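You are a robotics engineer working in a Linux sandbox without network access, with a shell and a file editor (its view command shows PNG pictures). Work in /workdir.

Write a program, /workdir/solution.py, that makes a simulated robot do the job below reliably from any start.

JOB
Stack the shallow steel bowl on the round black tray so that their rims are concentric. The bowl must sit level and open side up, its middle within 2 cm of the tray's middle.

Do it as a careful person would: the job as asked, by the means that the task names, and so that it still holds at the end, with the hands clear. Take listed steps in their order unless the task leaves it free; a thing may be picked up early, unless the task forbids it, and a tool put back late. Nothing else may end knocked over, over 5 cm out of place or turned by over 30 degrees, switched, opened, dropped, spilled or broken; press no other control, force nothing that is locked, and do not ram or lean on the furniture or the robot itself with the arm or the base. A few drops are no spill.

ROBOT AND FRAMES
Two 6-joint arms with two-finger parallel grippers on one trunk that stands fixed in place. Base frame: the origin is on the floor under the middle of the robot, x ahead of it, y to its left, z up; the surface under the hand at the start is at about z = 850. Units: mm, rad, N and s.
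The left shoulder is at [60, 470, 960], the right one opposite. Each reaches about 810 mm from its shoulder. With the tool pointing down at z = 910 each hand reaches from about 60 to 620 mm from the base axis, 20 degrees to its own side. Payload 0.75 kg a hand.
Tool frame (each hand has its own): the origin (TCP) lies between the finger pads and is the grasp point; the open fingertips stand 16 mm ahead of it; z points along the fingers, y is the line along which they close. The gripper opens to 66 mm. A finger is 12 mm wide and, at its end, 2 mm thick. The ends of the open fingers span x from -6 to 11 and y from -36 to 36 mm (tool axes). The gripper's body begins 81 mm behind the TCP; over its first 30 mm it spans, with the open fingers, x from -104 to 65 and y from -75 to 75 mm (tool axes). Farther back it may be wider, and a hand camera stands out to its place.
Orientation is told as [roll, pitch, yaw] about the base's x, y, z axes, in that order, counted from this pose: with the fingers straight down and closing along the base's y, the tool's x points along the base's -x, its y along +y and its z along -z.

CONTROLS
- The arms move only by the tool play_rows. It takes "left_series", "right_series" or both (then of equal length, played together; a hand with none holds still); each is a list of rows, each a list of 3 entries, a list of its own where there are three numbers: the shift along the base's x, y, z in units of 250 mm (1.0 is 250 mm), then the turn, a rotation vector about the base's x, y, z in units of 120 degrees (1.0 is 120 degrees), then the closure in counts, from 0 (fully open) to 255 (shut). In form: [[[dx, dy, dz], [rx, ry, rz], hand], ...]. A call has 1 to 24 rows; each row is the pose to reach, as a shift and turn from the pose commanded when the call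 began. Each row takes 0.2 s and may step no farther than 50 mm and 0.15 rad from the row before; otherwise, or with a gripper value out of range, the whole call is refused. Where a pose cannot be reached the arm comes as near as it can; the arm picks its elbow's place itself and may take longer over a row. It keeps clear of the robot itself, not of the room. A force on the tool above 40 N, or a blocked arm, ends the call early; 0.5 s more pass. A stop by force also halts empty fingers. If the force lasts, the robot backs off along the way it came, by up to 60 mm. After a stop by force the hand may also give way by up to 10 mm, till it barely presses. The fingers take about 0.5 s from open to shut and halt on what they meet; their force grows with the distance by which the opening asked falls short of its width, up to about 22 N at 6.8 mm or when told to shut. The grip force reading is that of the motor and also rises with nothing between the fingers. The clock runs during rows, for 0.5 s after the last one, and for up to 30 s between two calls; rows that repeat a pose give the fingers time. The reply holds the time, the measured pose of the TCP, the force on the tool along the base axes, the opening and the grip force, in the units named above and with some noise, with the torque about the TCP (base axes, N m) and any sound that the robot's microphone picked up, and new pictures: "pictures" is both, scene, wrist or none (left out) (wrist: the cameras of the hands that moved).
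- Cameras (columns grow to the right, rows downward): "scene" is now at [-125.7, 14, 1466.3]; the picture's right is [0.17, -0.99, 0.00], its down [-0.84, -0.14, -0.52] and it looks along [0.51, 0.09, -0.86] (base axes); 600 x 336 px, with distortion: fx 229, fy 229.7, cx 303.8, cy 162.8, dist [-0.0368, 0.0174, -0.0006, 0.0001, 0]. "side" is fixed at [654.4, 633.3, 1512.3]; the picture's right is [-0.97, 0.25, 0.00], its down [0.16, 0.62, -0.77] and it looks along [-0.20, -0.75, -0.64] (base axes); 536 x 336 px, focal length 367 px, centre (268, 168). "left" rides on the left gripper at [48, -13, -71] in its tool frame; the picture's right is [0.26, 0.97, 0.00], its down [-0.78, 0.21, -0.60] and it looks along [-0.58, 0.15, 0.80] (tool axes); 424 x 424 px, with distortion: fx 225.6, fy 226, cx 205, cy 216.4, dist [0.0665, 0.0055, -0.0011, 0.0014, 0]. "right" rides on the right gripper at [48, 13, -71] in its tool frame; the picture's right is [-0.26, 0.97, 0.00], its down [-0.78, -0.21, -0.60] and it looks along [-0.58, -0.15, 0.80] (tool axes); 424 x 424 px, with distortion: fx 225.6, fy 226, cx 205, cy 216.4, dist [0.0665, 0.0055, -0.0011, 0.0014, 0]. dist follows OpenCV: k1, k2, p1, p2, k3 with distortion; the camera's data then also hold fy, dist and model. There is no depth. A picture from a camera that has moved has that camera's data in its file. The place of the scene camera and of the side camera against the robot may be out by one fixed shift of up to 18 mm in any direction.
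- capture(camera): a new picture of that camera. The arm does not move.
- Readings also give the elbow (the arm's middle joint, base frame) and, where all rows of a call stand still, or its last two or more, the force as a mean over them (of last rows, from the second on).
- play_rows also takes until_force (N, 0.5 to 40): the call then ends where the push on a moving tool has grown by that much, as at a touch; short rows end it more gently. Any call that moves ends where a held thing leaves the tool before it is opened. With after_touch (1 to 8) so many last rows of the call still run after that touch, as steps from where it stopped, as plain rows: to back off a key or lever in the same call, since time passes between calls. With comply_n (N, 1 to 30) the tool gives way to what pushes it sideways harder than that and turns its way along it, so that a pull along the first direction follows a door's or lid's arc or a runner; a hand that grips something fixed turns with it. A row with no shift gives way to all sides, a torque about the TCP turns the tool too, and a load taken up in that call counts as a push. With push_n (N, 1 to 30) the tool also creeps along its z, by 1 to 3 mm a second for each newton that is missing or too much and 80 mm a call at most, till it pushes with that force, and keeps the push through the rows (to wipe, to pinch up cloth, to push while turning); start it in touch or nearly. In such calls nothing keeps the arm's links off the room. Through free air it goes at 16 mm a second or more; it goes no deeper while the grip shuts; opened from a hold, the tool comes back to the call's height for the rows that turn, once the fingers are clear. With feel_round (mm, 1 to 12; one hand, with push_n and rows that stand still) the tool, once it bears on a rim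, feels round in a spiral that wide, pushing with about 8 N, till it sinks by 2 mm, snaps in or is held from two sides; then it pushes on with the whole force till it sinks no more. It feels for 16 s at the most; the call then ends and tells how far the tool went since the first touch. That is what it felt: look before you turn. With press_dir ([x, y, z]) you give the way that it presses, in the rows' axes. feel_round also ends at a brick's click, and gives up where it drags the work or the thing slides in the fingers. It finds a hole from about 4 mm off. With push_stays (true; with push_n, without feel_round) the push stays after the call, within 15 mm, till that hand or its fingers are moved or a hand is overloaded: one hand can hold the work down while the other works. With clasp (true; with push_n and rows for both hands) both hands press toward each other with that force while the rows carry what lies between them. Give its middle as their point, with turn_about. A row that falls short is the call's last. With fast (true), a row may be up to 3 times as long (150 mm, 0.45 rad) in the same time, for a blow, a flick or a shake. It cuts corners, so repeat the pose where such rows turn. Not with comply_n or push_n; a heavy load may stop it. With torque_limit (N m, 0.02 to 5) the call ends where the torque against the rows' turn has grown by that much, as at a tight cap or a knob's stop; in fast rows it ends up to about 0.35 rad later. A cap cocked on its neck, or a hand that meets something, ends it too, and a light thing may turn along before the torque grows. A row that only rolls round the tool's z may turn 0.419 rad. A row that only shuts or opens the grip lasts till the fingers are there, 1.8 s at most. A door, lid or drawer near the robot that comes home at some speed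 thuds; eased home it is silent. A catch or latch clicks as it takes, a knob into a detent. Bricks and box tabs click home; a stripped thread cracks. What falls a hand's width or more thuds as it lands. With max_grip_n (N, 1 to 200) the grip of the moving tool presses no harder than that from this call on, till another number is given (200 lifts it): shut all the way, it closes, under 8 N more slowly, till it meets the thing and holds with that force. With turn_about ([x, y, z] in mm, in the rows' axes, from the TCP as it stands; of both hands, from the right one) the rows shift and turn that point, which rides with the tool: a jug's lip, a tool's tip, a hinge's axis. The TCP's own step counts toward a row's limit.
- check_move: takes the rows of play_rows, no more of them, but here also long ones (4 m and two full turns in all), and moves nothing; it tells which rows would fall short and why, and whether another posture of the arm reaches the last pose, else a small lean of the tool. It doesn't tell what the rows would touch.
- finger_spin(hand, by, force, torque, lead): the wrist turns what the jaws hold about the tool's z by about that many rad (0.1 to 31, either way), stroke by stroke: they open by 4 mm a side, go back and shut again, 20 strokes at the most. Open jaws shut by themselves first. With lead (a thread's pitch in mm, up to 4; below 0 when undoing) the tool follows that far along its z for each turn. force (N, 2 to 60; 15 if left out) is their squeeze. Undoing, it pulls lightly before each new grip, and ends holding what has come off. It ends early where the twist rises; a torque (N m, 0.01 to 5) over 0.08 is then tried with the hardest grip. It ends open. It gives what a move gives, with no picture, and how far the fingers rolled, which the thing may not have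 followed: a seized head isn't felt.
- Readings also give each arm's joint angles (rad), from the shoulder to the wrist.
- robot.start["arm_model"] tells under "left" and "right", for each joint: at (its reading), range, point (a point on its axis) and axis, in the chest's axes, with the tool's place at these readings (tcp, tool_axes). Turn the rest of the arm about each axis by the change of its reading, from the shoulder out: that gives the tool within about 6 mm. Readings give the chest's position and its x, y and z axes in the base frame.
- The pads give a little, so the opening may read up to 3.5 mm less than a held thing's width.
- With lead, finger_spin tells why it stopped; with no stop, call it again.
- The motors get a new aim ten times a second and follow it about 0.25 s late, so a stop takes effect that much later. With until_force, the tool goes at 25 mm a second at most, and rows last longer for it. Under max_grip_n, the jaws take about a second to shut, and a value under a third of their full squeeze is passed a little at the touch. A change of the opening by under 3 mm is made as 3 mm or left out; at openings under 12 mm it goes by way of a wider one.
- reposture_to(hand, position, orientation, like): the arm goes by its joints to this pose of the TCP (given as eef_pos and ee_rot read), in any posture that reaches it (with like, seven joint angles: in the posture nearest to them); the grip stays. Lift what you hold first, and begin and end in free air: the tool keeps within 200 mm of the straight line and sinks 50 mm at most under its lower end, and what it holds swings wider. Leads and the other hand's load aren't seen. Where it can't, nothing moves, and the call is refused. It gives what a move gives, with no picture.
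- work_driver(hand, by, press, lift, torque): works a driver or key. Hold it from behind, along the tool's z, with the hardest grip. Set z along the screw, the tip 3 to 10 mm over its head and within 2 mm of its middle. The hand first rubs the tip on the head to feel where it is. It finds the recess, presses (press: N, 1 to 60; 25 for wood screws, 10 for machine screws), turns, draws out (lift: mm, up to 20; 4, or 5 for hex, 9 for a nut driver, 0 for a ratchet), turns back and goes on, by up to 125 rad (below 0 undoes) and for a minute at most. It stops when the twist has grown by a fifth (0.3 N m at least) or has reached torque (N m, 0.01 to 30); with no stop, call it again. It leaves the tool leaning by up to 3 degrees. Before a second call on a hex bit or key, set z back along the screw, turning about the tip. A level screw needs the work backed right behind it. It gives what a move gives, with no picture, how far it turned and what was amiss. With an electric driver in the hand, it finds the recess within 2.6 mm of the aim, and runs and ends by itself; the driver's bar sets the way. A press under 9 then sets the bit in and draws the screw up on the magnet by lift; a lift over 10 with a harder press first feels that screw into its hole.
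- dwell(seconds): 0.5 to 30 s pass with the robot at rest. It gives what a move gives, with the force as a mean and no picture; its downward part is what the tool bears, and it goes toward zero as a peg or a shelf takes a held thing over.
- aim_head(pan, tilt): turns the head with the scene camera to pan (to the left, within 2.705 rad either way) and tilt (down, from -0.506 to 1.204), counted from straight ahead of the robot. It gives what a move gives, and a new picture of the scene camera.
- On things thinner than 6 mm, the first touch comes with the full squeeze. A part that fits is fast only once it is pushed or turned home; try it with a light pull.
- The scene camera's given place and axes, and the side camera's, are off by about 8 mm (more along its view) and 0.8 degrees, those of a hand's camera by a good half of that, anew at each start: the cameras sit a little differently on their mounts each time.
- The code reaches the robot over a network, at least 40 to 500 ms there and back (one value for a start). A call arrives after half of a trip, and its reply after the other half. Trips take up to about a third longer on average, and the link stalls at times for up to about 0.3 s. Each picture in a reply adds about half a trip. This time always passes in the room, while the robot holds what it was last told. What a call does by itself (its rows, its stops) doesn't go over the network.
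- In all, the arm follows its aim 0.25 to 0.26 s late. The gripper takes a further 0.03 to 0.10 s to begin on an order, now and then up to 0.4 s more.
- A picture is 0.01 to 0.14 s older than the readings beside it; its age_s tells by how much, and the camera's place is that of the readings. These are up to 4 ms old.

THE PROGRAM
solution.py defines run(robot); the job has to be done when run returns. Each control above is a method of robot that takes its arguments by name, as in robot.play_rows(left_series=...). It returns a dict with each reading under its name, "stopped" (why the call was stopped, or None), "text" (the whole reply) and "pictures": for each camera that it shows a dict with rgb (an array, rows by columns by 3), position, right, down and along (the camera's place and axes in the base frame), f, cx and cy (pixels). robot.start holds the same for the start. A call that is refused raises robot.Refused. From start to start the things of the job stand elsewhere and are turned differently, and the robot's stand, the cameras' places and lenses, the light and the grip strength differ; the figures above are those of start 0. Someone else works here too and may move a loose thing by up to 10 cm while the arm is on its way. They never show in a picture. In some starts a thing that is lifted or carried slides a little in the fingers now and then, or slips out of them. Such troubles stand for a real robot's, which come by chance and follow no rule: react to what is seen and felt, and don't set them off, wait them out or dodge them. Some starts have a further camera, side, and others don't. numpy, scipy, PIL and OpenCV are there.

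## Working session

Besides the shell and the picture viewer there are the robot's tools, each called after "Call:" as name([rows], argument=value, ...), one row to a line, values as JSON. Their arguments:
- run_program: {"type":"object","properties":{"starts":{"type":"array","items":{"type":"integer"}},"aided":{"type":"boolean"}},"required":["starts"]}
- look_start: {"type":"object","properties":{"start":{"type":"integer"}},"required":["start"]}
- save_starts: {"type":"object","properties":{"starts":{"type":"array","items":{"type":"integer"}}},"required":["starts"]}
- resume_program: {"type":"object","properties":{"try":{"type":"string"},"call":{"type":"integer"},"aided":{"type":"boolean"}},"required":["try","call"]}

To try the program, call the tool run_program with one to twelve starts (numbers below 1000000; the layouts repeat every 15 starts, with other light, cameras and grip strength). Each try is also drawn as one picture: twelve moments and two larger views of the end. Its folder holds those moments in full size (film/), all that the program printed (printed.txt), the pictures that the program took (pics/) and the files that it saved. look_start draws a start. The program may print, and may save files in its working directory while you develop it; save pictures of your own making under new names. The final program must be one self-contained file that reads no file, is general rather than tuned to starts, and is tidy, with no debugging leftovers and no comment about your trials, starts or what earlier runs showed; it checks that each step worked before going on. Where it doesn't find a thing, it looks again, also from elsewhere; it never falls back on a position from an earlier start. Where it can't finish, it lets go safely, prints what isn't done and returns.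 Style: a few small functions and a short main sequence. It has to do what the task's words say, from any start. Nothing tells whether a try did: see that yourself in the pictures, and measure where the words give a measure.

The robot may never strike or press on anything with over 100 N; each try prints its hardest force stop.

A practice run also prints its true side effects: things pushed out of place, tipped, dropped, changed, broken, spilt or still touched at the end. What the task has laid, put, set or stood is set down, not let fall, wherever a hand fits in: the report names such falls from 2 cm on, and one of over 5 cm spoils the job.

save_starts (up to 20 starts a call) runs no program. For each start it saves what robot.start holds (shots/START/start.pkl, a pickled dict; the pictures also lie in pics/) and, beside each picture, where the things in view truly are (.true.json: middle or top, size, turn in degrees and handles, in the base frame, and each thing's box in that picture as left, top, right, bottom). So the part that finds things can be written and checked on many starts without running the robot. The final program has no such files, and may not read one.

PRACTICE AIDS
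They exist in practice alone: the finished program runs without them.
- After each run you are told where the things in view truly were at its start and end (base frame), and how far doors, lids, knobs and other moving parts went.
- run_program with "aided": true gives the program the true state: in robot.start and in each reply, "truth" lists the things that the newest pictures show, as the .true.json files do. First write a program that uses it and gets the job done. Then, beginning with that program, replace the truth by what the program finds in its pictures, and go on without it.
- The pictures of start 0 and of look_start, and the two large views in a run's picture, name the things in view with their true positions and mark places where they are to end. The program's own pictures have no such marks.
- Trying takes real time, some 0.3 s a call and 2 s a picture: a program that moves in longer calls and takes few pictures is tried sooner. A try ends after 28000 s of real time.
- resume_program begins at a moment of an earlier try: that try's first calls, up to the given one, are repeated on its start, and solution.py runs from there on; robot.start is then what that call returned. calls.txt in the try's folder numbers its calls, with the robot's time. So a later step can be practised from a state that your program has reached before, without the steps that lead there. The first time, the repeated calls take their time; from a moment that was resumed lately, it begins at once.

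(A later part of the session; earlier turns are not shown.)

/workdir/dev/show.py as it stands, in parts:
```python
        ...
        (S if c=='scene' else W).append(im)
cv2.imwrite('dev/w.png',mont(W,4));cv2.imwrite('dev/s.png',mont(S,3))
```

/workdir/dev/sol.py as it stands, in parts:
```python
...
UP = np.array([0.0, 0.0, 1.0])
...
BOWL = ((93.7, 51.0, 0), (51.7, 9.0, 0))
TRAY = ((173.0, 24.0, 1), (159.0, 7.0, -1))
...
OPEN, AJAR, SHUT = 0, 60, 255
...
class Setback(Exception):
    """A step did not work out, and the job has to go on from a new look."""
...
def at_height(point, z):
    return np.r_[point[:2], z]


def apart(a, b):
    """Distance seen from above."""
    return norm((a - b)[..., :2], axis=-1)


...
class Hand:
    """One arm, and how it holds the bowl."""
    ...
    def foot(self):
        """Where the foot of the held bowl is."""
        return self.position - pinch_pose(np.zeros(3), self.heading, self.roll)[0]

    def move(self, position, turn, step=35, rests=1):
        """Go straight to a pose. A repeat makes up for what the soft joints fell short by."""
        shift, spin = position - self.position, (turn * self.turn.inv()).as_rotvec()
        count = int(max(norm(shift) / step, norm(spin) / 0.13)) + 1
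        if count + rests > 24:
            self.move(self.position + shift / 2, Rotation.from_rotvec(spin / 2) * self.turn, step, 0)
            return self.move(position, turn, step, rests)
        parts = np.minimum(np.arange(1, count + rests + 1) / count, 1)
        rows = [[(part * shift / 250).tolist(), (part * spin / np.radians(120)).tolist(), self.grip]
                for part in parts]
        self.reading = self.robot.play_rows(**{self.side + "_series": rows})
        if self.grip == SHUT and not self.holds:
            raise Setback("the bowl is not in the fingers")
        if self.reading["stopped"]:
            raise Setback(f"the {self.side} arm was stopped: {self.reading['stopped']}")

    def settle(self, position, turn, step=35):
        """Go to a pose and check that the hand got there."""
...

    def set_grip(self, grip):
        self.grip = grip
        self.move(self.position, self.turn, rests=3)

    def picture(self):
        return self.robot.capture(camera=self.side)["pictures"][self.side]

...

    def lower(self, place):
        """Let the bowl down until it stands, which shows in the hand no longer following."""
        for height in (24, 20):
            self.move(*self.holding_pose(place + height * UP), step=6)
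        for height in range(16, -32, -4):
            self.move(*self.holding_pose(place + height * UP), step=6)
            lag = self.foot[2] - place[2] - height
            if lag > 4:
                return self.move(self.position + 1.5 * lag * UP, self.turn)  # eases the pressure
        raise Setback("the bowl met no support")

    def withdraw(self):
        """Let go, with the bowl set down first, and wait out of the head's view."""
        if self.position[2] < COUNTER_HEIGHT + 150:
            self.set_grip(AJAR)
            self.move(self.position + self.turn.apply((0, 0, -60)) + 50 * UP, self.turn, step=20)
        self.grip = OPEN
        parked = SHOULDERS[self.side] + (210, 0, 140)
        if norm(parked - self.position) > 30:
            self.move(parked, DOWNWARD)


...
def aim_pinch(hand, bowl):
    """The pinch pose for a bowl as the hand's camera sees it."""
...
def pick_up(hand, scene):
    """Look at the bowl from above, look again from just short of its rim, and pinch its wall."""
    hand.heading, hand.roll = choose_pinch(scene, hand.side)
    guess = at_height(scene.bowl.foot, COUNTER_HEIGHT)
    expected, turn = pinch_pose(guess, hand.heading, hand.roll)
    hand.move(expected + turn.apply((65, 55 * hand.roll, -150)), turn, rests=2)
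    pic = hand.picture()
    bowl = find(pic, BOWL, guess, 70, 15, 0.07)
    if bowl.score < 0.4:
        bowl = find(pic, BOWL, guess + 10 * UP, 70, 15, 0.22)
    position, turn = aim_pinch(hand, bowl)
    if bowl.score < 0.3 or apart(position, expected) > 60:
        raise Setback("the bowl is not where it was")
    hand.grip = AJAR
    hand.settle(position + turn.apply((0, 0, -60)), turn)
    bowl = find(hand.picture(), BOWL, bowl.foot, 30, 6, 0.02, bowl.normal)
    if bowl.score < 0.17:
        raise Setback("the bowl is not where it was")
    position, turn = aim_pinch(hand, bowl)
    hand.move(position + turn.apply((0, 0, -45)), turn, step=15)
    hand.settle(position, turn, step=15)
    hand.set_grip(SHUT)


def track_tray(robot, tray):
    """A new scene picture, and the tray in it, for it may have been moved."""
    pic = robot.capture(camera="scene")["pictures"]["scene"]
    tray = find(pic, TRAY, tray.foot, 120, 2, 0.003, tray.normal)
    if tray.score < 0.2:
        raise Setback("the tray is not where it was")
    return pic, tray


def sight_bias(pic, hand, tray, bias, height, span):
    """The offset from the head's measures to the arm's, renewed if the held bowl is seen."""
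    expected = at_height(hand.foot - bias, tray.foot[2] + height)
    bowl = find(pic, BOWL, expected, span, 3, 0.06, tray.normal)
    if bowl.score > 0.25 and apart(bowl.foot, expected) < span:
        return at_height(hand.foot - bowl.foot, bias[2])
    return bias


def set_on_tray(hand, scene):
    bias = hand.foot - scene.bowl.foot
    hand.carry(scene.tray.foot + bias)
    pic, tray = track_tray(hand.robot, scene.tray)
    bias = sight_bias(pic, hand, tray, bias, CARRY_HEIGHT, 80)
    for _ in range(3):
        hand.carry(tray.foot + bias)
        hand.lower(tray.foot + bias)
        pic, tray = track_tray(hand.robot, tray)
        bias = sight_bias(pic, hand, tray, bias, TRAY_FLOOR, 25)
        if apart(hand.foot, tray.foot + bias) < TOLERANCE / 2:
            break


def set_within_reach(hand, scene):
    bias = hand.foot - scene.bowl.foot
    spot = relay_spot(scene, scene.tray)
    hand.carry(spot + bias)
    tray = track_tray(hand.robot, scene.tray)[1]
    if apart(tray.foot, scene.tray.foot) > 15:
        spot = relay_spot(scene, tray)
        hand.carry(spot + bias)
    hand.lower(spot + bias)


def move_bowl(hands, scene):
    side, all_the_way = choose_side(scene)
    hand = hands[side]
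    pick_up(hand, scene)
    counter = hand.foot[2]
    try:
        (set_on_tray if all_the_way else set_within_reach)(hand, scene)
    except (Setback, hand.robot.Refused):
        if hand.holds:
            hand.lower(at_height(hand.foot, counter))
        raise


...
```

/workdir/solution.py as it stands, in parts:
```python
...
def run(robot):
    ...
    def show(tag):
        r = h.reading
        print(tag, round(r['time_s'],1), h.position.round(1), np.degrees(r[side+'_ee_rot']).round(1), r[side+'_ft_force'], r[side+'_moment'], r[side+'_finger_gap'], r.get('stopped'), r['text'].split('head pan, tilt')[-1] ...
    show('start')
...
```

```bash
cd /workdir; python - <<'EOF'
s = open('dev/sol.py').read()

s = s.replace('''    def move(self, position, turn, step=35, rests=1):
        """Go straight''', '''    def play(self, shifts, spins, **options):
        rows = [[(shift / 250).tolist(), (spin / np.radians(120)).tolist(), self.grip]
                for shift, spin in zip(shifts, spins)]
        self.reading = self.robot.play_rows(**{self.side + "_series": rows}, **options)
        if self.grip == SHUT and not self.holds:
            raise Setback("the bowl is not in the fingers")
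        if self.reading["stopped"]:
            raise Setback(f"the {self.side} arm was stopped: {self.reading['stopped']}")

    def move(self, position, turn, step=35, rests=1):
        """Go straight''')
s = s.replace('''        parts = np.minimum(np.arange(1, count + rests + 1) / count, 1)
        rows = [[(part * shift / 250).tolist(), (part * spin / np.radians(120)).tolist(), self.grip]
                for part in parts]
        self.reading = self.robot.play_rows(**{self.side + "_series": rows})
        if self.grip == SHUT and not self.holds:
            raise Setback("the bowl is not in the fingers")
        if self.reading["stopped"]:
            raise Setback(f"the {self.side} arm was stopped: {self.reading['stopped']}")
''', '''        parts = np.minimum(np.arange(1, count + rests + 1) / count, 1)
        self.play(np.outer(parts, shift), np.outer(parts, spin))
''')
old = s[s.index('    def lower(self, place):'):s.index('    def withdraw(self):')]
s = s.replace(old, '''    def lower(self):
        """Let the bowl down with a light push until it sinks no more."""
        still = np.zeros((14, 3))
        for _ in range(8):
            height = self.position[2]
            self.play(still, still, push_n=2.5, press_dir=[0, 0, -1])
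            if height - self.position[2] < 3:
                return
        raise Setback("the bowl met no support")

''')
s = s.replace("hand.lower(tray.foot + bias)", "hand.lower()").replace("hand.lower(spot + bias)", "hand.lower()")
s = s.replace("            hand.lower(at_height(hand.foot, counter))", "            hand.lower()").replace("    counter = hand.foot[2]\n", "")

old = s[s.index('    hand.grip = AJAR\n    hand.settle(position + turn.apply((0, 0, -60)), turn)'):s.index('def sight_bias')]
s = s.replace(old, '''    hand.grip = AJAR
    for _ in range(3):
        hand.settle(position + turn.apply((0, 0, -60)), turn)
        before, bowl = bowl, find(hand.picture(), BOWL, bowl.foot, 30, 6, 0.02, bowl.normal)
        if bowl.score < 0.17:
            break
        position, turn = aim_pinch(hand, bowl)
        if apart(bowl.foot, before.foot) < 8:
            hand.move(position + turn.apply((0, 0, -45)), turn, step=15)
            hand.settle(position, turn, step=15)
            return hand.set_grip(SHUT)
    raise Setback("the bowl is not where it was")


def track_tray(robot, tray):
    """A new scene picture, and the tray, with a new place if it has been moved."""
    pic = robot.capture(camera="scene")["pictures"]["scene"]
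    seen = find(pic, TRAY, tray.foot, 120, 2, 0.003, tray.normal)
    if seen.score < 0.2:
        raise Setback("the tray is not where it was")
    return pic, seen if apart(seen.foot, tray.foot) > 12 else tray


''')
s = s.replace('''    if apart(tray.foot, scene.tray.foot) > 15:
        spot''', '''    if tray is not scene.tray:
        spot''')
open('dev/sol.py','w').write(s)
EOF
cat > dev/hook.py <<'EOF'


# ---- development log
_LOG=[]
_find=find
def find(pic,shape,*a):
    f=_find(pic,shape,*a)
    _LOG.append(f"   find {'bowl' if shape is BOWL else 'tray' if shape is TRAY else 'disc'} {'scene' if pic['rgb'].shape[1]==600 else 'wrist'} span {a[1]} foot {f.foot.round(1)} d {(f.foot-a[0]).round(1)} lean {np.degrees(f.normal[:2]).round(1)} score {f.score:.2f}")
    return f
_play=Hand.play
_HELD=[]
def _p(self,shifts,spins,**o):
    import sys
    who='<'.join(sys._getframe(k).f_code.co_name for k in (1,2,3))
    aim=self.position+shifts[-1]; turn=Rotation.from_rotvec(spins[-1])*self.turn
    try: _play(self,shifts,spins,**o)
    finally:
        r=self.reading;s=self.side
        _LOG.append(f"{r['time_s']:6.1f} {s[0]} {who:26} at {self.position.round(0)} err {(self.position-aim).round(1)} {np.degrees((self.turn*turn.inv()).magnitude()):.1f}deg F {r[s+'_ft_force']} gap {r[s+'_finger_gap']} {r[s+'_gripper_force']}"+(' !! '+r['text'].split('head pan')[-1].replace('\n',' | ') if r.get('stopped') or 'sound' in r.get('text','') else ''))
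    if SHOOT and self.holds and ('set_grip' in who or 'carry' in who):
        pic=self.picture()
        _HELD.append(dict(pic=pic,side=s,roll=self.roll,heading=self.heading,foot=self.foot,position=self.position,turn=self.turn.as_matrix(),who=who,time=r['time_s'],truth=self.robot.capture(camera=s).get('truth') if False else None))
SHOOT=False
Hand.play=_p
_run=run
def run(robot):
    try: _run(robot)
    finally:
        open('log.txt','w').write('\n'.join(_LOG)+'\n')
        if _HELD:
            import pickle; pickle.dump(_HELD,open('held.pkl','wb'))
EOF
python - <<'EOF'
s=open('/workdir/dev/hook.py').read()
s=s.replace("""        pic=self.picture()
""","""        rep=self.robot.capture(camera=s); pic=rep['pictures'][s]
""").replace("self.robot.capture(camera=s).get('truth') if False else None","rep.get('truth')")
open('/workdir/dev/hook.py','w').write(s)
EOF
cat dev/sol.py dev/hook.py > solution.py; echo "SHOOT=True" >> solution.py; python -c "import solution"
```

```text
(no output)
```

Call:
run_program(starts=[6,102,100,112,113,114], aided=true)

```text
start 6: the program ran to its end; ended at 227 s after 136 calls; force stops 0; side effects: none; picture: runs/007_start6/film.png
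truly, at the start (base frame, mm): garnish bowl middle [389.0, -159.0, 876.0], turned -174.0 degrees; round tray middle [453.0, 280.0, 862.0], turned 12.0 degrees; coaster middle [679.0, -100.0, 853.0], turned -90.0 degrees
truly, at the end (base frame, mm): garnish bowl middle [456.0, 277.0, 880.0], turned -141.0 degrees; round tray middle [453.0, 280.0, 862.0], turned 12.0 degrees; shaker lid middle [630.0, -400.0, 1004.0], turned -90.0 degrees; shaker tin middle [630.0, -400.0, 920.0], turned -90.0 degrees; sponge middle [590.0, -570.0, 866.0]
truly, parts that move: bar power switch turns from 0 (shut) to 90 (open) degrees: 90 at the start, 90 to 90 on the way, 90 at the end
The bowl is 441 mm from the tray's middle.
Looking again: the bowl is not where it was.
The bowl is 524 mm from the tray's middle.
Looking again: the bowl is not in the fingers.
The bowl is 482 mm from the tray's middle.
Looking again: the bowl is not in the fingers.
The bowl is 422 mm from the tray's middle.
The bowl is 300 mm from the tray's middle.
The bowl is 5 mm from the tray's middle.
Done: the bowl stands level in the middle of the tray.

start 102: the program ran to its end; ended at 134 s after 82 calls; force stops 0; side effects: none; picture: runs/007_start102/film.png
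truly, at the start (base frame, mm): garnish bowl middle [426.0, -230.0, 876.0], turned -34.0 degrees; round tray middle [514.0, 240.0, 862.0], turned -156.0 degrees; coaster middle [660.0, -190.0, 853.0], turned -90.0 degrees
truly, at the end (base frame, mm): garnish bowl middle [513.0, 240.0, 880.0], turned 28.0 degrees; round tray middle [514.0, 240.0, 862.0], turned -156.0 degrees; shaker lid middle [580.0, -450.0, 1004.0], turned -90.0 degrees; shaker tin middle [580.0, -450.0, 920.0], turned -90.0 degrees; sponge middle [540.0, -620.0, 866.0]
The bowl is 476 mm from the tray's middle.
The bowl is 294 mm from the tray's middle.
The bowl is 3 mm from the tray's middle.
Done: the bowl stands level in the middle of the tray.

start 100: the program ran to its end; ended at 144 s after 95 calls; force stops 0; side effects: none; picture: runs/007_start100/film.png
truly, at the start (base frame, mm): garnish bowl middle [424.0, -279.0, 876.0], turned -103.0 degrees; round tray middle [669.0, 118.0, 862.0], turned 165.0 degrees; shaker lid middle [630.0, -400.0, 1004.0], turned -90.0 degrees; shaker tin middle [630.0, -400.0, 920.0], turned -90.0 degrees; bar power switch middle [203.0, -280.0, 673.0], turned to 90.0 degrees (shut 0.0, open 90.0)
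truly, at the end (base frame, mm): garnish bowl middle [666.0, 119.0, 880.0], turned -41.0 degrees; round tray middle [669.0, 118.0, 862.0], turned 165.0 degrees; shaker lid middle [630.0, -400.0, 1004.0], turned -90.0 degrees; shaker tin middle [630.0, -400.0, 920.0], turned -90.0 degrees; sponge middle [590.0, -570.0, 866.0]
truly, parts that move: bar power switch turns from 0 (shut) to 90 (open) degrees: 90 at the start, 90 to 90 on the way, 90 at the end; gantry curacao push bar slides from 0 (shut) to 12 (open) mm: -0 at the start, -0 to -0 on the way, -0 at the end; gantry whisky push bar slides from 0 (shut) to 12 (open) mm: -0 at the start, -0 to -0 on the way, -0 at the end
The bowl is 468 mm from the tray's middle.
Looking again: the bowl is not where it was.
The bowl is 539 mm from the tray's middle.
The bowl is 307 mm from the tray's middle.
The bowl is 2 mm from the tray's middle.
Done: the bowl stands level in the middle of the tray.

start 112: the program ran to its end; ended at 152 s after 93 calls; force stops 0; side effects: none; picture: runs/007_start112/film.png
truly, at the start (base frame, mm): garnish bowl middle [348.0, -199.0, 876.0], turned 63.0 degrees; round tray middle [421.0, 305.0, 862.0], turned -155.0 degrees; coaster middle [549.0, -100.0, 853.0], turned -90.0 degrees
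truly, at the end (base frame, mm): garnish bowl middle [419.0, 303.0, 880.0], turned 142.0 degrees; round tray middle [421.0, 305.0, 862.0], turned -155.0 degrees; shaker lid middle [580.0, -400.0, 1004.0], turned -90.0 degrees; shaker tin middle [580.0, -400.0, 920.0], turned -90.0 degrees; sponge middle [540.0, -570.0, 866.0]; jigger middle [540.0, -730.0, 894.0], turned -90.0 degrees
The bowl is 511 mm from the tray's middle.
Looking again: the bowl is not where it was.
The bowl is 603 mm from the tray's middle.
The bowl is 310 mm from the tray's middle.
The bowl is 1 mm from the tray's middle.
Done: the bowl stands level in the middle of the tray.

start 113: the program ran to its end; ended at 142 s after 81 calls; force stops 0; side effects: none; picture: runs/007_start113/film.png
truly, at the start (base frame, mm): garnish bowl middle [409.0, -223.0, 876.0], turned -19.0 degrees; round tray middle [514.0, 190.0, 862.0], turned -52.0 degrees; shaker lid middle [630.0, -350.0, 1004.0], turned -90.0 degrees; shaker tin middle [630.0, -350.0, 920.0], turned -90.0 degrees; bar power switch middle [203.0, -230.0, 673.0], turned to 90.0 degrees (shut 0.0, open 90.0); coaster middle [710.0, -196.0, 853.0], turned -90.0 degrees
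truly, at the end (base frame, mm): garnish bowl middle [514.0, 187.0, 880.0], turned 7.0 degrees; round tray middle [514.0, 190.0, 862.0], turned -52.0 degrees; shaker lid middle [630.0, -350.0, 1004.0], turned -90.0 degrees; sponge middle [590.0, -520.0, 866.0]; shaker tin middle [630.0, -350.0, 920.0], turned -90.0 degrees; jigger middle [590.0, -680.0, 894.0], turned -90.0 degrees
truly, parts that move: bar power switch turns from 0 (shut) to 90 (open) degrees: 90 at the start, 90 to 90 on the way, 90 at the end
The bowl is 424 mm from the tray's middle.
The bowl is 282 mm from the tray's middle.
The bowl is 4 mm from the tray's middle.
Done: the bowl stands level in the middle of the tray.

start 114: the program ran to its end; ended at 124 s after 72 calls; force stops 0; side effects: none; picture: runs/007_start114/film.png
truly, at the start (base frame, mm): garnish bowl middle [321.0, -250.0, 876.0], turned -164.0 degrees; round tray middle [401.0, 252.0, 862.0], turned 139.0 degrees; shaker lid middle [580.0, -350.0, 1004.0], turned -90.0 degrees; shaker tin middle [580.0, -350.0, 920.0], turned -90.0 degrees; coaster middle [660.0, -188.0, 853.0], turned -90.0 degrees
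truly, at the end (base frame, mm): garnish bowl middle [404.0, 254.0, 880.0], turned -117.0 degrees; round tray middle [401.0, 252.0, 862.0], turned 139.0 degrees; shaker lid middle [580.0, -350.0, 1004.0], turned -90.0 degrees; sponge middle [540.0, -520.0, 866.0]; shaker tin middle [580.0, -350.0, 920.0], turned -90.0 degrees; jigger middle [540.0, -680.0, 894.0], turned -90.0 degrees
The bowl is 505 mm from the tray's middle.
The bowl is 306 mm from the tray's middle.
The bowl is 3 mm from the tray's middle.
Done: the bowl stands level in the middle of the tray.
```

```bash
cd /workdir; cut -c1-200 runs/007_start6/log.txt | sed 's/<move//; s/_p<//'
```

```text
   2.4 l withdraw           at [ 272.  470. 1105.] err [ 2.1 -0.3  5.3] 0.4deg F [11.5, -1.9, 7.0] gap 66.0 0.1
   5.6 r withdraw           at [ 272. -470. 1105.] err [ 2.5 -0.1  4.9] 1.2deg F [5.0, 1.3, -1.6] gap 66.0 0.0
   find tray scene span (350, 650) foot [454.7 270.4 844.9] d [-45.3 270.4  -5.1] lean [-0.  0.] score 0.64
   find bowl scene span (350, 650) foot [ 390.6 -166.1  845.4] d [-109.4 -166.1   -1.5] lean [ 0.2 -0.1] score 0.47
  12.4 r pick_up            at [ 267. -191. 1050.] err [-5.  -4.7  0. ] 1.5deg F [-4.3, -10.5, -4.1] gap 66.0 0.0
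   find bowl wrist span 70 foot [ 401.3 -163.6  852.4] d [10.7  2.5  2.4] lean [-0.7  1.1] score 0.53
  14.8 r settle             at [ 316. -231.  954.] err [0.6 4.4 6.6] 0.8deg F [-0.2, 1.0, 7.1] gap 50.0 0.1
  15.8 r settle             at [ 315. -235.  946.] err [-0.1 -0.1 -1.1] 0.3deg F [-1.0, -0.6, 5.9] gap 50.0 0.1
   find bowl wrist span 30 foot [ 390.8 -183.2  848.3] d [-10.5 -19.6  -4.1] lean [-0.8  0.7] score 0.06
  17.7 r set_grip           at [ 315. -235.  945.] err [-0.1 -0.2 -0.5] 0.0deg F [-1.1, -0.7, 4.6] gap 50.0 0.0
  19.8 r withdraw           at [ 297. -252. 1037.] err [  0.8  -0.2 -13. ] 1.8deg F [0.8, 1.6, -9.8] gap 50.0 0.1
  22.0 r withdraw           at [ 269. -469. 1110.] err [-0.8  1.4 10.1] 2.0deg F [-9.0, 1.7, -10.4] gap 66.0 0.1
   find tray scene span (350, 650) foot [454.1 269.7 845.9] d [-45.9 269.7  -4.1] lean [-0.1 -0.1] score 0.64
   find bowl scene span (350, 650) foot [ 406.3 -252.   846.2] d [ -93.7 -252.    -1.7] lean [ 0.2 -0.1] score 0.48
  28.2 r pick_up            at [ 287. -253. 1054.] err [ 1.  -2.4  3.4] 0.7deg F [0.6, -0.9, 6.5] gap 66.0 0.1
   find bowl wrist span 70 foot [ 417.5 -252.2  852.6] d [11.2 -0.3  2.6] lean [-0.7  1. ] score 0.50
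  30.5 r settle             at [ 319. -306.  947.] err [0.  1.7 1. ] 0.3deg F [-0.9, 1.7, 8.2] gap 50.0 0.0
   find bowl wrist span 30 foot [ 410.  -249.1  846. ] d [-7.5  3.2 -6.6] lean [-1.6  1. ] score 0.36
  32.1 r settle             at [ 311. -307.  935.] err [ 0.6 -0.9 -4.6] 1.0deg F [7.1, 3.0, 3.9] gap 50.0 0.0
  33.1 r settle             at [ 310. -305.  936.] err [-0.5  0.9 -3.3] 0.4deg F [9.0, 8.4, 0.6] gap 50.0 0.1
   find bowl wrist span 30 foot [ 410.9 -247.6  845.9] d [ 0.9  1.5 -0.1] lean [-2.   1.1] score 0.30
  34.6 r pick_up            at [ 316. -303.  932.] err [ 0.2 -1.   7.1] 1.4deg F [0.2, -0.4, 8.1] gap 50.0 0.0
  36.2 r settle             at [ 333. -292.  884.] err [-0.9  0.6 -0.5] 0.3deg F [-1.2, 0.2, 6.7] gap 50.0 0.0
  38.0 r set_grip           at [ 333. -292.  883.] err [ 0.2  0.  -0.9] 0.3deg F [-5.2, -2.3, 0.9] gap 3.7 25.9
  39.8 r settle             at [ 328. -295.  908.] err [ -4.9  -3.5 -14.3] 2.4deg F [1.3, 0.9, -14.7] gap 3.7 26.1
  41.0 r settle             at [ 334. -292.  923.] err [ 0.4  0.1 -0.2] 0.3deg F [3.0, 4.4, -7.7] gap 3.7 26.1
  42.2 r carry              at [ 336. -250.  931.] err [ 0.5 -2.2  8.1] 1.3deg F [-8.8, -9.3, -0.9] gap 15.5 1.0
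  44.1 r set_grip           at [ 338. -247.  932.] err [2.  2.8 1.3] 0.5deg F [-6.6, -7.4, -1.4] gap 50.0 0.0
  46.1 r withdraw           at [ 318. -261. 1027.] err [ 2.9  1.4 -7.8] 1.3deg F [1.5, 0.5, -8.4] gap 50.0 0.0
  48.5 r withdraw           at [ 269. -468. 1110.] err [-1.3  2.3 10.5] 2.7deg F [-8.7, 1.9, -10.1] gap 66.0 0.0
   find tray scene span (350, 650) foot [455.  270.6 844.6] d [-45.  270.6  -5.4] lean [-0. -0.] score 0.64
   find bowl scene span (350, 650) foot [ 412.6 -209.1  845.1] d [ -87.4 -209.1   -1.5] lean [ 0.2 -0.1] score 0.43
  55.0 r pick_up            at [ 291. -222. 1049.] err [-1.8 -4.6 -1.6] 1.4deg F [-6.4, -9.5, -5.1] gap 66.0 0.0
   find bowl wrist span 70 foot [ 422.3 -209.   852.6] d [9.6 0.2 2.6] lean [-0.5  1.1] score 0.51
  57.3 r settle             at [ 332. -268.  953.] err [2.2 3.3 5.6] 0.9deg F [-0.1, 1.3, 7.9] gap 50.0 0.0
  58.3 r settle             at [ 330. -271.  947.] err [ 0.9  0.3 -0. ] 0.3deg F [0.0, 1.1, 8.0] gap 50.0 0.1
   find bowl wrist span 30 foot [ 415.2 -205.7  846.6] d [-7.1  3.3 -5.9] lean [-0.8  1.9] score 0.33
  60.0 r pick_up            at [ 328. -265.  929.] err [ 0.1 -0.5 -0.2] 0.3deg F [2.2, 0.5, 8.5] gap 50.0 0.1
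  61.5 r settle             at [ 342. -254.  887.] err [-1.3  0.4 -1.2] 0.6deg F [-1.3, -0.4, 6.5] gap 50.0 0.0
  63.3 r set_grip           at [ 343. -254.  887.] err [ 0.3  0.5 -0.1] 0.6deg F [-3.3, -1.7, 1.8] gap 2.5 26.0
  65.2 r settle             at [ 338. -258.  911.] err [ -4.2  -4.  -16.1] 2.7deg F [0.3, 0.7, -13.1] gap 2.5 25.9
  66.4 r settle             at [ 342. -255.  927.] err [-0.4 -1.2 -0. ] 0.2deg F [1.2, 0.2, -11.8] gap 2.5 25.8
  68.3 r carry              at [ 342. -202.  939.] err [ 2.   0.5 12.3] 2.1deg F [-2.3, -1.9, -0.6] gap 0.0 20.1 !! , tilt: [-0.052, 0.799] | stopped in row 3 (right hand): the held thing left
  70.1 r set_grip           at [ 342. -203.  939.] err [ 0.1 -0.4  0. ] 0.1deg F [0.5, -1.1, 1.3] gap 50.8 0.1
  72.1 r withdraw           at [ 322. -219. 1034.] err [ 1.6  0.3 -8.4] 1.3deg F [1.9, 1.1, -9.8] gap 50.8 0.0
  74.5 r withdraw           at [ 270. -467. 1109.] err [0.  2.9 8.9] 3.1deg F [-1.6, 1.1, -8.5] gap 65.8 0.0
   find tray scene span (350, 650) foot [455.1 270.4 844.5] d [-44.9 270.4  -5.5] lean [-0.1 -0. ] score 0.64
   find bowl scene span (350, 650) foot [ 426.  -150.5  845.5] d [ -74.  -150.5   -1. ] lean [ 0.1 -0.1] score 0.46
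  81.5 r pick_up            at [ 304. -173. 1050.] err [-2.8 -5.2  0.1] 1.8deg F [-6.1, -9.6, -4.3] gap 65.8 0.0
   find bowl wrist span 70 foot [ 436.3 -148.7  852.1] d [10.2  1.8  2.1] lean [-0.6  1.2] score 0.54
  83.9 r settle             at [ 350. -214.  952.] err [1.3 3.2 5. ] 0.6deg F [0.5, 2.1, 6.8] gap 50.8 0.0
  84.9 r settle             at [ 349. -217.  947.] err [0.5 0.4 0.5] 0.4deg F [-0.3, 1.7, 8.1] gap 50.8 0.1
   find bowl wrist span 30 foot [ 428.9 -146.5  845.9] d [-7.3  2.1 -6.2] lean [-1.3  1. ] score 0.32
  86.7 r pick_up            at [ 346. -215.  928.] err [ 0.3 -0.7  0.5] 0.3deg F [0.9, 0.5, 7.7] gap 50.8 0.2
  88.3 r settle             at [ 358. -204.  882.] err [-2.9 -2.3 -4. ] 0.9deg F [-3.9, -6.1, 5.1] gap 50.8 0.0
  89.4 r settle             at [ 360. -203.  884.] err [-1.1 -0.8 -2.8] 0.3deg F [-6.1, -5.5, 1.3] gap 50.8 0.1
  91.2 r set_grip           at [ 360. -202.  884.] err [0.5 0.9 0.5] 0.4deg F [-4.8, -3.2, 1.6] gap 2.5 26.0
  93.0 r settle             at [ 359. -203.  908.] err [ -1.6  -1.3 -15. ] 1.8deg F [0.4, 2.0, -12.7] gap 2.5 26.3
  94.2 r settle             at [ 361. -202.  923.] err [ 1.1  0.5 -0.4] 0.3deg F [1.1, -0.3, -12.6] gap 2.5 25.6
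  95.4 r carry              at [ 355. -168.  936.] err [ 1.7 -0.8 13.8] 1.9deg F [-9.3, -11.2, -4.2] gap 2.5 26.2
  96.7 r carry              at [ 345. -133.  924.] err [-0.1  0.5  0.7] 0.5deg F [-7.4, -12.4, -2.7] gap 3.1 25.5
  97.9 r carry              at [ 338. -100.  922.] err [ 0.3 -0.9 -1.4] 0.4deg F [-8.4, -11.7, -3.5] gap 2.5 26.0
  99.0 r settle             at [337. -99. 922.] err [-0.5  0.4 -1.5] 0.6deg F [-4.5, -6.6, -0.7] gap 2.5 26.5
   find tray scene span 120 foot [455.2 270.6 844.3] d [ 0.1  0.1 -0.2] lean [-0.1 -0. ] score 0.63
 103.3 r lower<set_within_reach  at [340. -96. 912.] err [ 2.5  3.2 -9.6] 0.8deg F [1.0, 0.8, 5.4] gap 2.5 25.7
 106.7 r lower<set_within_reach  at [340. -95. 907.] err [-0.1  0.2 -5.3] 0.3deg F [0.9, 0.6, 6.3] gap 2.5 26.1
 110.2 r lower<set_within_reach  at [339. -95. 906.] err [-0.3 -0.1 -0.9] 0.2deg F [-1.6, -3.6, 7.4] gap 2.5 26.1
 111.8 r set_grip           at [340. -95. 904.] err [ 0.6  0.1 -1.2] 0.2deg F [1.9, 2.3, 5.2] gap 50.0 0.0
 113.8 r withdraw           at [ 323. -116.  990.] err [  0.3  -0.8 -18.6] 2.1deg F [0.4, -0.1, -9.9] gap 50.0 0.1
 116.8 r withdraw           at [ 271. -467. 1113.] err [ 1.1  3.4 13.4] 3.3deg F [1.7, 2.0, -8.7] gap 66.0 0.1
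   find tray scene span (350, 650) foot [454.8 270.3 845.2] d [-45.2 270.3  -4.8] lean [-0.1 -0.1] score 0.63
   find bowl scene span (350, 650) foot [397.1 -24.5 845.7] d [-102.9  -24.5   -1.5] lean [ 0.2 -0. ] score 0.56
 125.0 l pick_up            at [ 284.   26. 1045.] err [-2.1  3.6 -5.5] 1.5deg F [-6.0, 16.8, -5.9] gap 66.0 0.0
   find bowl wrist span 70 foot [3.983e+02 4.000e-01 8.346e+02] d [  1.3  24.9 -15.4] lean [ 3.5 -1.5] score 0.57
 127.4 l settle             at [350.  81. 946.] err [-0.8 -5.3  6.7] 1.1deg F [2.8, -3.7, 6.9] gap 50.0 0.1
 128.4 l settle             at [350.  87. 939.] err [-0.5  0.3 -0.7] 0.3deg F [2.1, -4.3, 6.3] gap 50.0 0.0
   find bowl wrist span 30 foot [404.2  -4.6 838.8] d [ 5.9 -5.   4.2] lean [ 3.  -0.5] score 0.28
 130.0 l pick_up            at [353.  84. 926.] err [1.3 1.9 0.5] 0.2deg F [3.7, -2.3, 6.0] gap 50.0 0.0
 131.6 l settle             at [358.  73. 877.] err [-2.6  6.5 -6.2] 1.3deg F [-9.9, 12.9, 1.9] gap 50.0 0.1
 132.6 l settle             at [360.  66. 883.] err [ 0.2 -0.5 -0.2] 0.1deg F [-9.4, 12.9, 1.3] gap 50.0 0.1
 134.4 l set_grip           at [361.  65. 884.] err [ 0.5 -1.3  0.6] 0.4deg F [-3.9, 6.6, 3.0] gap 2.5 26.4
 136.4 l settle             at [358.  67. 901.] err [ -2.4   1.9 -22.5] 2.5deg F [-1.9, 2.2, -11.0] gap 2.5 25.8
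 137.8 l settle             at [361.  63. 924.] err [ 0.4 -1.6  0.4] 0.3deg F [3.6, -2.3, -8.9] gap 2.5 26.0
 139.0 l carry              at [366. 102. 932.] err [ 1.2 -5.7  8.2] 1.1deg F [12.4, -14.3, -2.1] gap 2.5 25.8
 140.5 l carry              at [368. 153. 926.] err [-0.4  1.1  2.3] 0.6deg F [11.6, -12.6, -2.4] gap 2.5 25.8
 141.9 l carry              at [373. 194. 926.] err [ 0.7 -1.4  2.6] 0.1deg F [12.4, -10.7, -3.0] gap 2.5 25.6
 143.3 l carry              at [376. 239. 925.] err [-0.7  0.7  1.4] 0.2deg F [12.9, -9.7, -1.7] gap 2.5 26.2
 144.7 l carry              at [382. 281. 926.] err [0.2 0.  2.2] 0.4deg F [13.4, -7.9, -2.1] gap 2.5 26.1
 146.1 l carry              at [389. 322. 924.] err [ 1.  -1.1  0.7] 0.2deg F [12.8, -7.2, -2.6] gap 2.5 26.4
 147.3 l settle             at [388. 324. 923.] err [-0.5  0.9 -0.3] 0.3deg F [12.9, -6.6, -1.5] gap 2.5 26.3
   find tray scene span 120 foot [454.3 269.5 845.2] d [-0.6 -0.7  0.1] lean [-0.1 -0.1] score 0.33
   find bowl scene span 80 foot [458.4 261.6 885.3] d [ 4.2 -9.6  0.1] lean [-1.1 -1.5] score 0.43
 149.4 l settle             at [387. 324. 923.] err [-0.4  0.4 -0.6] 0.2deg F [11.7, -7.0, -2.9] gap 2.5 26.2
 150.4 l carry              at [385. 330. 925.] err [ 1.5 -1.4  1.6] 0.3deg F [13.8, -6.8, -3.6] gap 2.5 25.8
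 151.6 l settle             at [382. 333. 923.] err [-1.2  1.6 -0.4] 0.4deg F [13.7, -6.5, -0.7] gap 2.5 25.7
 155.0 l lower<set_on_tray       at [384. 334. 916.] err [ 1.3  0.7 -7.6] 1.4deg F [2.4, -0.3, 5.7] gap 2.5 25.9
 158.4 l lower<set_on_tray       at [384. 334. 904.] err [  0.4   0.  -11.1] 0.1deg F [1.1, -2.1, 6.4] gap 2.5 25.9
 161.8 l lower<set_on_tray       at [383. 334. 893.] err [ -0.7  -0.1 -11.1] 0.0deg F [2.8, -0.8, 6.6] gap 2.5 25.9
 165.3 l lower<set_on_tray       at [384. 333. 887.] err [ 1.  -0.4 -6.4] 0.3deg F [1.8, 0.4, 7.6] gap 2.5 25.6
 168.7 l lower<set_on_tray       at [384. 333. 887.] err [ 0.3 -0.2 -0.3] 0.2deg F [0.0, 1.9, 9.0] gap 2.5 25.7
   find tray scene span 120 foot [454.9 271.  845.5] d [0.  0.8 0.3] lean [-0.1 -0.1] score 0.45
   find bowl scene span 25 foot [461.6 272.5 849.6] d [5.7 0.6 0.5] lean [-3.9 -1.1] score 0.46
 171.3 l settle             at [378. 335. 907.] err [ -7.    2.2 -16.8] 2.7deg F [-1.5, 0.8, -13.5] gap 2.5 26.5
 172.6 l settle             at [385. 333. 923.] err [ 0.6 -0.4 -0.5] 0.2deg F [-2.0, 0.5, -12.2] gap 2.5 26.0
 173.4 l carry              at [379. 333. 924.] err [1.2 1.6 0.1] 0.4deg F [-0.3, 0.9, -12.7] gap 2.5 26.3
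 174.6 l settle             at [377. 331. 924.] err [-0.9 -0.4  0.6] 0.2deg F [0.3, 2.1, -12.5] gap 2.5 25.8
 178.1 l lower<set_on_tray       at [382. 329. 921.] err [ 5.1 -2.  -3.2] 2.1deg F [2.6, 0.1, 6.8] gap 2.5 25.9
 181.5 l lower<set_on_tray       at [382. 328. 910.] err [  0.3  -0.5 -10.4] 0.1deg F [3.2, -0.1, 6.3] gap 2.5 25.9
 184.9 l lower<set_on_tray       at [382. 329. 900.] err [ -0.1   0.2 -10.5] 0.1deg F [3.0, -0.9, 5.1] gap 2.5 25.9
 188.3 l lower<set_on_tray       at [383. 328. 889.] err [  0.3  -0.4 -10.6] 0.1deg F [3.6, -1.0, 6.8] gap 2.5 25.9
 191.7 l lower<set_on_tray       at [383. 328. 886.] err [ 0.3 -0.2 -3.2] 0.3deg F [2.1, -0.5, 6.9] gap 2.5 25.9
 195.2 l lower<set_on_tray       at [383. 328. 886.] err [ 0.3 -0.1 -0.2] 0.3deg F [1.3, 0.4, 8.6] gap 2.5 26.3
   find tray scene span 120 foot [454.4 269.7 845.4] d [-0.5 -0.6  0.2] lean [-0.1 -0.1] score 0.48
   find bowl scene span 25 foot [459.6 265.6 849.6] d [-0.5 -1.2  0.5] lean [-3.9 -1.3] score 0.44
 198.1 l settle             at [376. 331. 906.] err [ -7.3   2.7 -17.2] 2.8deg F [-1.6, 1.2, -12.5] gap 2.5 26.3
 199.4 l settle             at [384. 327. 923.] err [ 1.  -1.  -0.2] 0.4deg F [-1.9, -1.3, -12.6] gap 2.5 25.7
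 200.2 l carry              at [378. 332. 924.] err [-0.  -0.3  0.8] 0.4deg F [-1.1, -1.4, -12.0] gap 2.5 25.8
 201.4 l settle             at [379. 334. 925.] err [0.8 1.6 1.7] 0.5deg F [-4.8, 2.4, -10.8] gap 2.5 25.7
 204.8 l lower<set_on_tray       at [384. 332. 921.] err [ 4.7 -2.1 -4.2] 1.7deg F [0.5, 0.4, 5.7] gap 2.5 25.9
 208.2 l lower<set_on_tray       at [384. 332. 910.] err [ -0.4  -0.2 -11.3] 0.1deg F [2.5, -1.8, 6.8] gap 2.5 26.4
 211.7 l lower<set_on_tray       at [384. 332. 899.] err [  0.1   0.  -10.8] 0.1deg F [3.7, 0.0, 6.1] gap 2.5 25.9
 215.1 l lower<set_on_tray       at [384. 331. 889.] err [  0.7  -0.2 -10. ] 0.1deg F [3.2, -0.3, 5.6] gap 2.5 26.2
 218.5 l lower<set_on_tray       at [385. 331. 886.] err [ 0.5 -0.6 -2.7] 0.3deg F [3.5, -1.7, 7.6] gap 2.5 26.5
   find tray scene span 120 foot [454.8 270.9 845.4] d [0.  0.6 0.3] lean [-0.1 -0.1] score 0.47
   find bowl scene span 25 foot [461.3 269.5 849.5] d [0.1 0.7 0.3] lean [-3.8 -0.9] score 0.45
 221.2 l set_grip           at [385. 331. 886.] err [-0.1  0.2 -0.5] 0.2deg F [0.7, 0.1, 4.2] gap 50.4 0.0
 223.2 l withdraw           at [358. 343. 976.] err [ -3.5   0.1 -13.5] 2.1deg F [-1.0, -0.7, -10.8] gap 50.4 0.2
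 226.0 l withdraw           at [ 274.  468. 1105.] err [ 4.3 -1.9  4.8] 2.9deg F [-0.5, -1.7, -10.1] gap 66.0 0.1
   find tray scene span (350, 650) foot [455.4 270.7 844. ] d [-44.6 270.7  -6. ] lean [0. 0.] score 0.63
   find bowl scene span (350, 650) foot [459.2 268.1 847.1] d [-40.8 268.1   1.1] lean [-0.1 -0.1] score 0.44
```

```bash
cd /workdir; cat > dev/t_slide.py <<'EOF'
import sys, pickle, glob, numpy as np, cv2
sys.path.insert(0,'dev')
from sol import *
from PIL import Image
H=pickle.load(open(sys.argv[1]+'/held.pkl','rb'))
tiles=[]
for i,h in enumerate(H):
    pic=h['pic']
    im=np.ascontiguousarray(pic['rgb']).copy()
    t=[x for x in (h['truth'] or []) if 'bowl' in str(x.get('name',''))]
    rel=None
    if t:
        m=np.array(t[0]['middle']); rel=(m-26*UP-h['foot']).round(0)
    cv2.putText(im,f"{i} {h['time']:.0f} {h['side'][0]}{h['roll']} {rel}",(4,20),0,0.6,(255,255,0),2)
    print(i,h['time'],h['who'],rel)
    tiles.append(cv2.resize(im,(282,282),interpolation=cv2.INTER_AREA))
sel=[tiles[int(k)] for k in sys.argv[2:]] or tiles[:24]
while len(sel)%6: sel.append(np.zeros_like(sel[0]))
Image.fromarray(np.vstack([np.hstack(sel[i:i+6]) for i in range(0,len(sel),6)])).save('dev/s.png')
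EOF
python dev/t_slide.py runs/007_start6
```

```text
Traceback (most recent call last):
  File "/workdir/dev/t_slide.py", line 13, in <module>
    m=np.array(t[0]['middle']); rel=(m-26*UP-h['foot']).round(0)
               ~~~~^^^^^^^^^^
KeyError: 'middle'
```

View /workdir/dev/s.png

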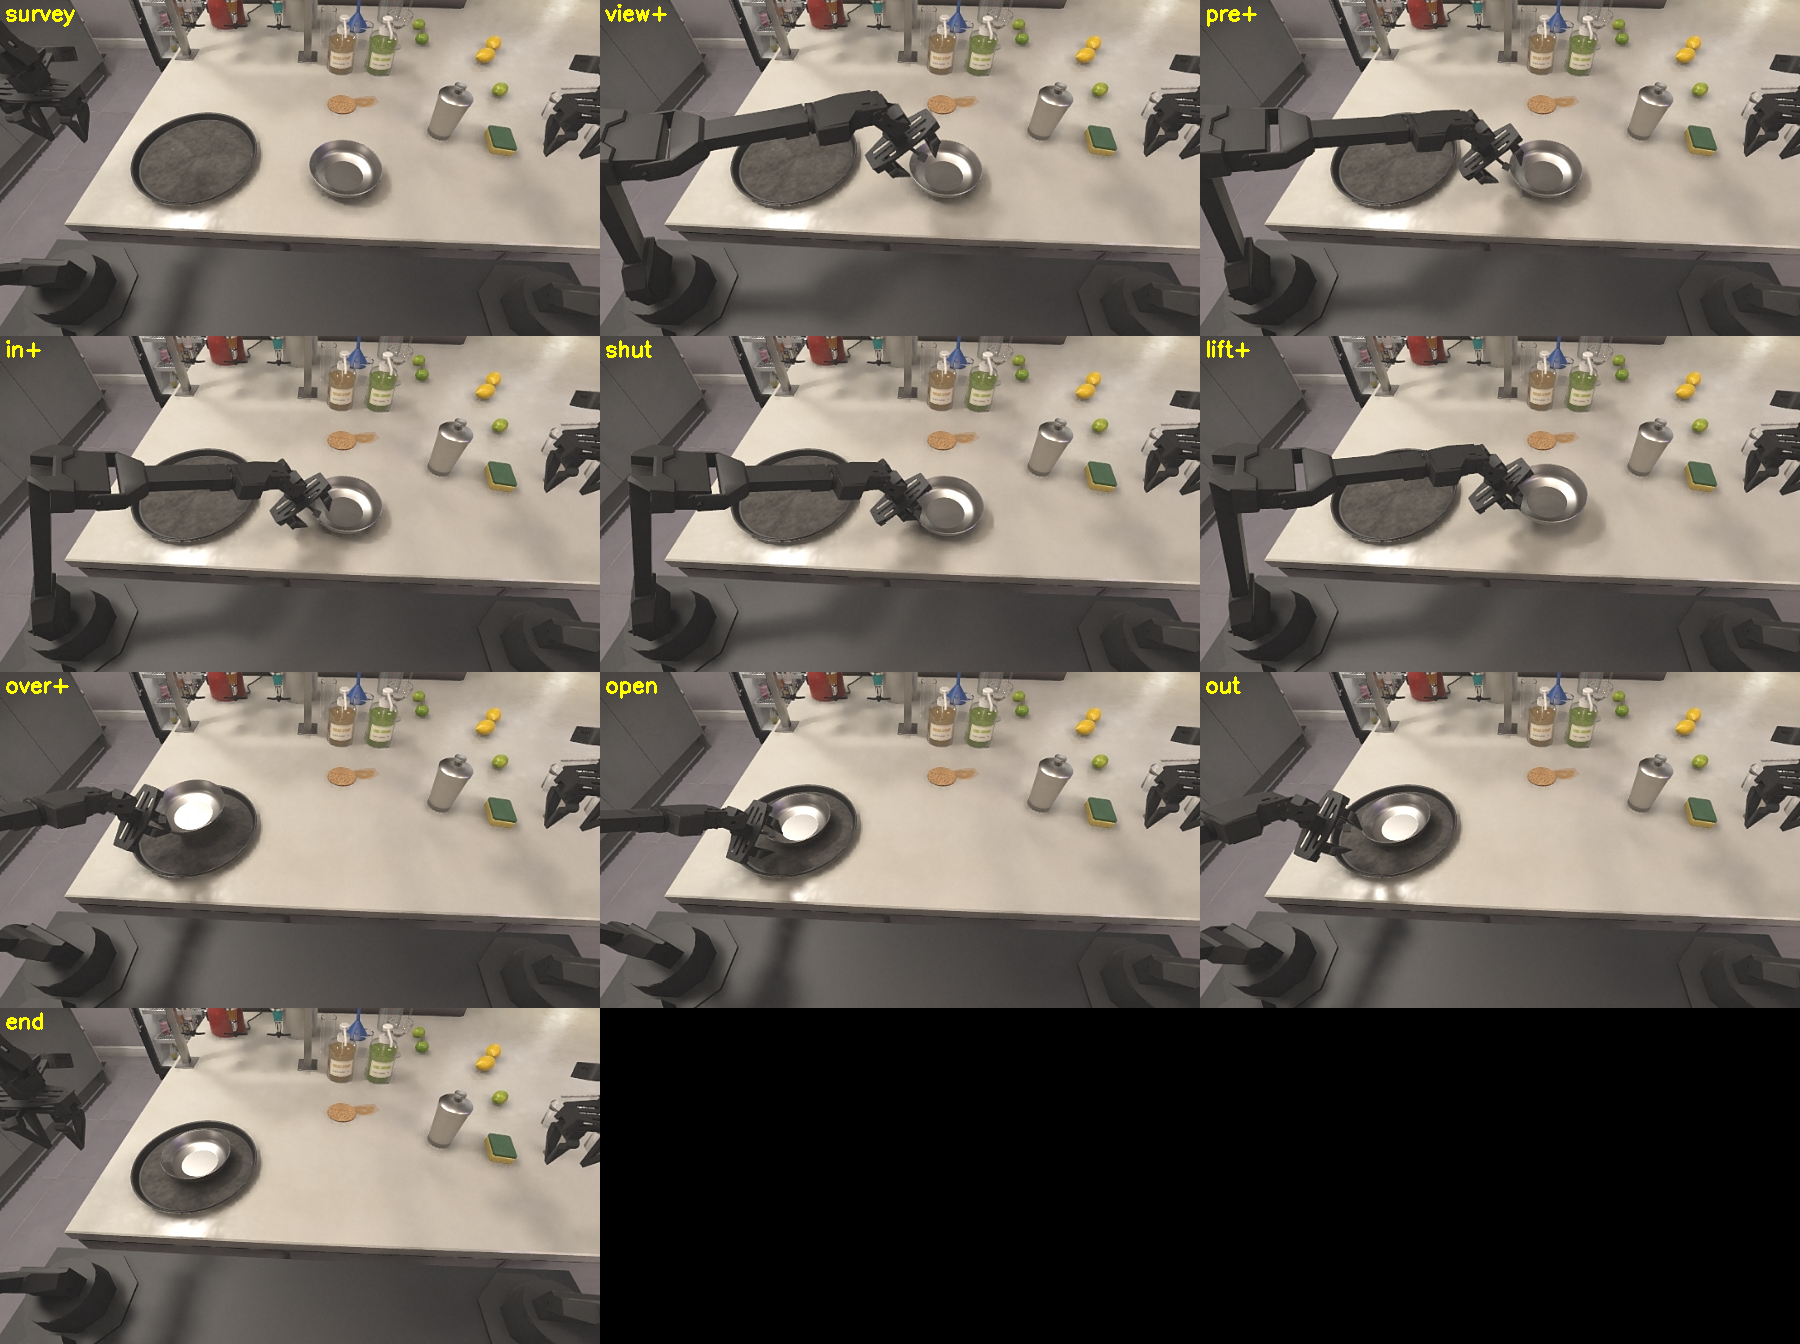

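```bash
cd /workdir; python - <<'EOF'
import pickle
H=pickle.load(open('runs/007_start6/held.pkl','rb'))
print(H[0]['truth'])
EOF
```

```text
[{'name': 'garnish bowl', 'centre': [407.0, -251.0, 877.0], 'size': [190.0, 185.0, 51.0], 'yaw': -179.0, 'tilt': 1, 'foot_top_z': [848.0, 905.0]}, {'name': 'round tray', 'centre': [453.0, 280.0, 862.0], 'size': [350.0, 350.0, 24.0], 'yaw': 12.0, 'tilt': 0, 'foot_top_z': [850.0, 874.0]}, {'name': 'shaker tin', 'centre': [630.0, -400.0, 920.0], 'size': [87.0, 85.0, 140.0], 'yaw': -90.0, 'tilt': 0, 'foot_top_z': [850.0, 990.0]}, {'name': 'shaker lid', 'centre': [630.0, -400.0, 1004.0], 'size': [93.0, 93.0, 48.0], 'yaw': -90.0, 'tilt': 0, 'foot_top_z': [980.0, 1028.0]}, {'name': 'sponge', 'centre': [590.0, -570.0, 866.0], 'corners': [[639.0, -548.0, 853.0], [551.0, -533.0, 853.0], [541.0, -592.0, 867.0], [629.0, -607.0, 879.0]], 'top_z': 882.0}, {'name': 'coaster', 'centre': [679.0, -100.0, 853.0], 'size': [100.0, 100.0, 6.0], 'yaw': -90.0, 'tilt': 0, 'foot_top_z': [850.0, 856.0]}]
```

```bash
cd /workdir; sed -i "s/m=np.array(t\[0\]\['middle'\]); rel=(m-26\*UP-h\['foot'\]).round(0)/m=np.array(t[0]['centre']); rel=((m-26*UP-h['foot']).round(0).astype(int).tolist(),t[0]['tilt'],t[0]['foot_top_z'][0])/" dev/t_slide.py; python dev/t_slide.py runs/007_start6
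```

```text
0 38.0 _p<move<set_grip ([0, -6, 9], 1, 848.0)
1 63.3 _p<move<set_grip ([-1, -3, 4], 1, 849.0)
2 91.2 _p<move<set_grip ([-5, 1, 8], 1, 849.0)
3 95.4 _p<move<carry ([-7, 3, 10], 2, 901.0)
4 96.7 _p<move<carry ([2, 6, -21], 3, 858.0)
5 97.9 _p<move<carry ([1, 7, -20], 3, 856.0)
6 134.4 _p<move<set_grip ([-19, -15, 8], 2, 848.0)
7 139.0 _p<move<carry ([-18, -15, 9], 2, 896.0)
8 140.5 _p<move<carry ([-16, -16, 9], 2, 890.0)
9 141.9 _p<move<carry ([-15, -16, 8], 2, 890.0)
10 143.3 _p<move<carry ([-13, -16, 8], 2, 889.0)
11 144.7 _p<move<carry ([-11, -17, 8], 1, 891.0)
12 146.1 _p<move<carry ([-10, -17, 8], 2, 888.0)
13 150.4 _p<move<carry ([-10, -17, 8], 2, 890.0)
14 173.4 _p<move<carry ([-9, -17, 8], 2, 888.0)
15 200.2 _p<move<carry ([-10, -17, 8], 1, 889.0)
```

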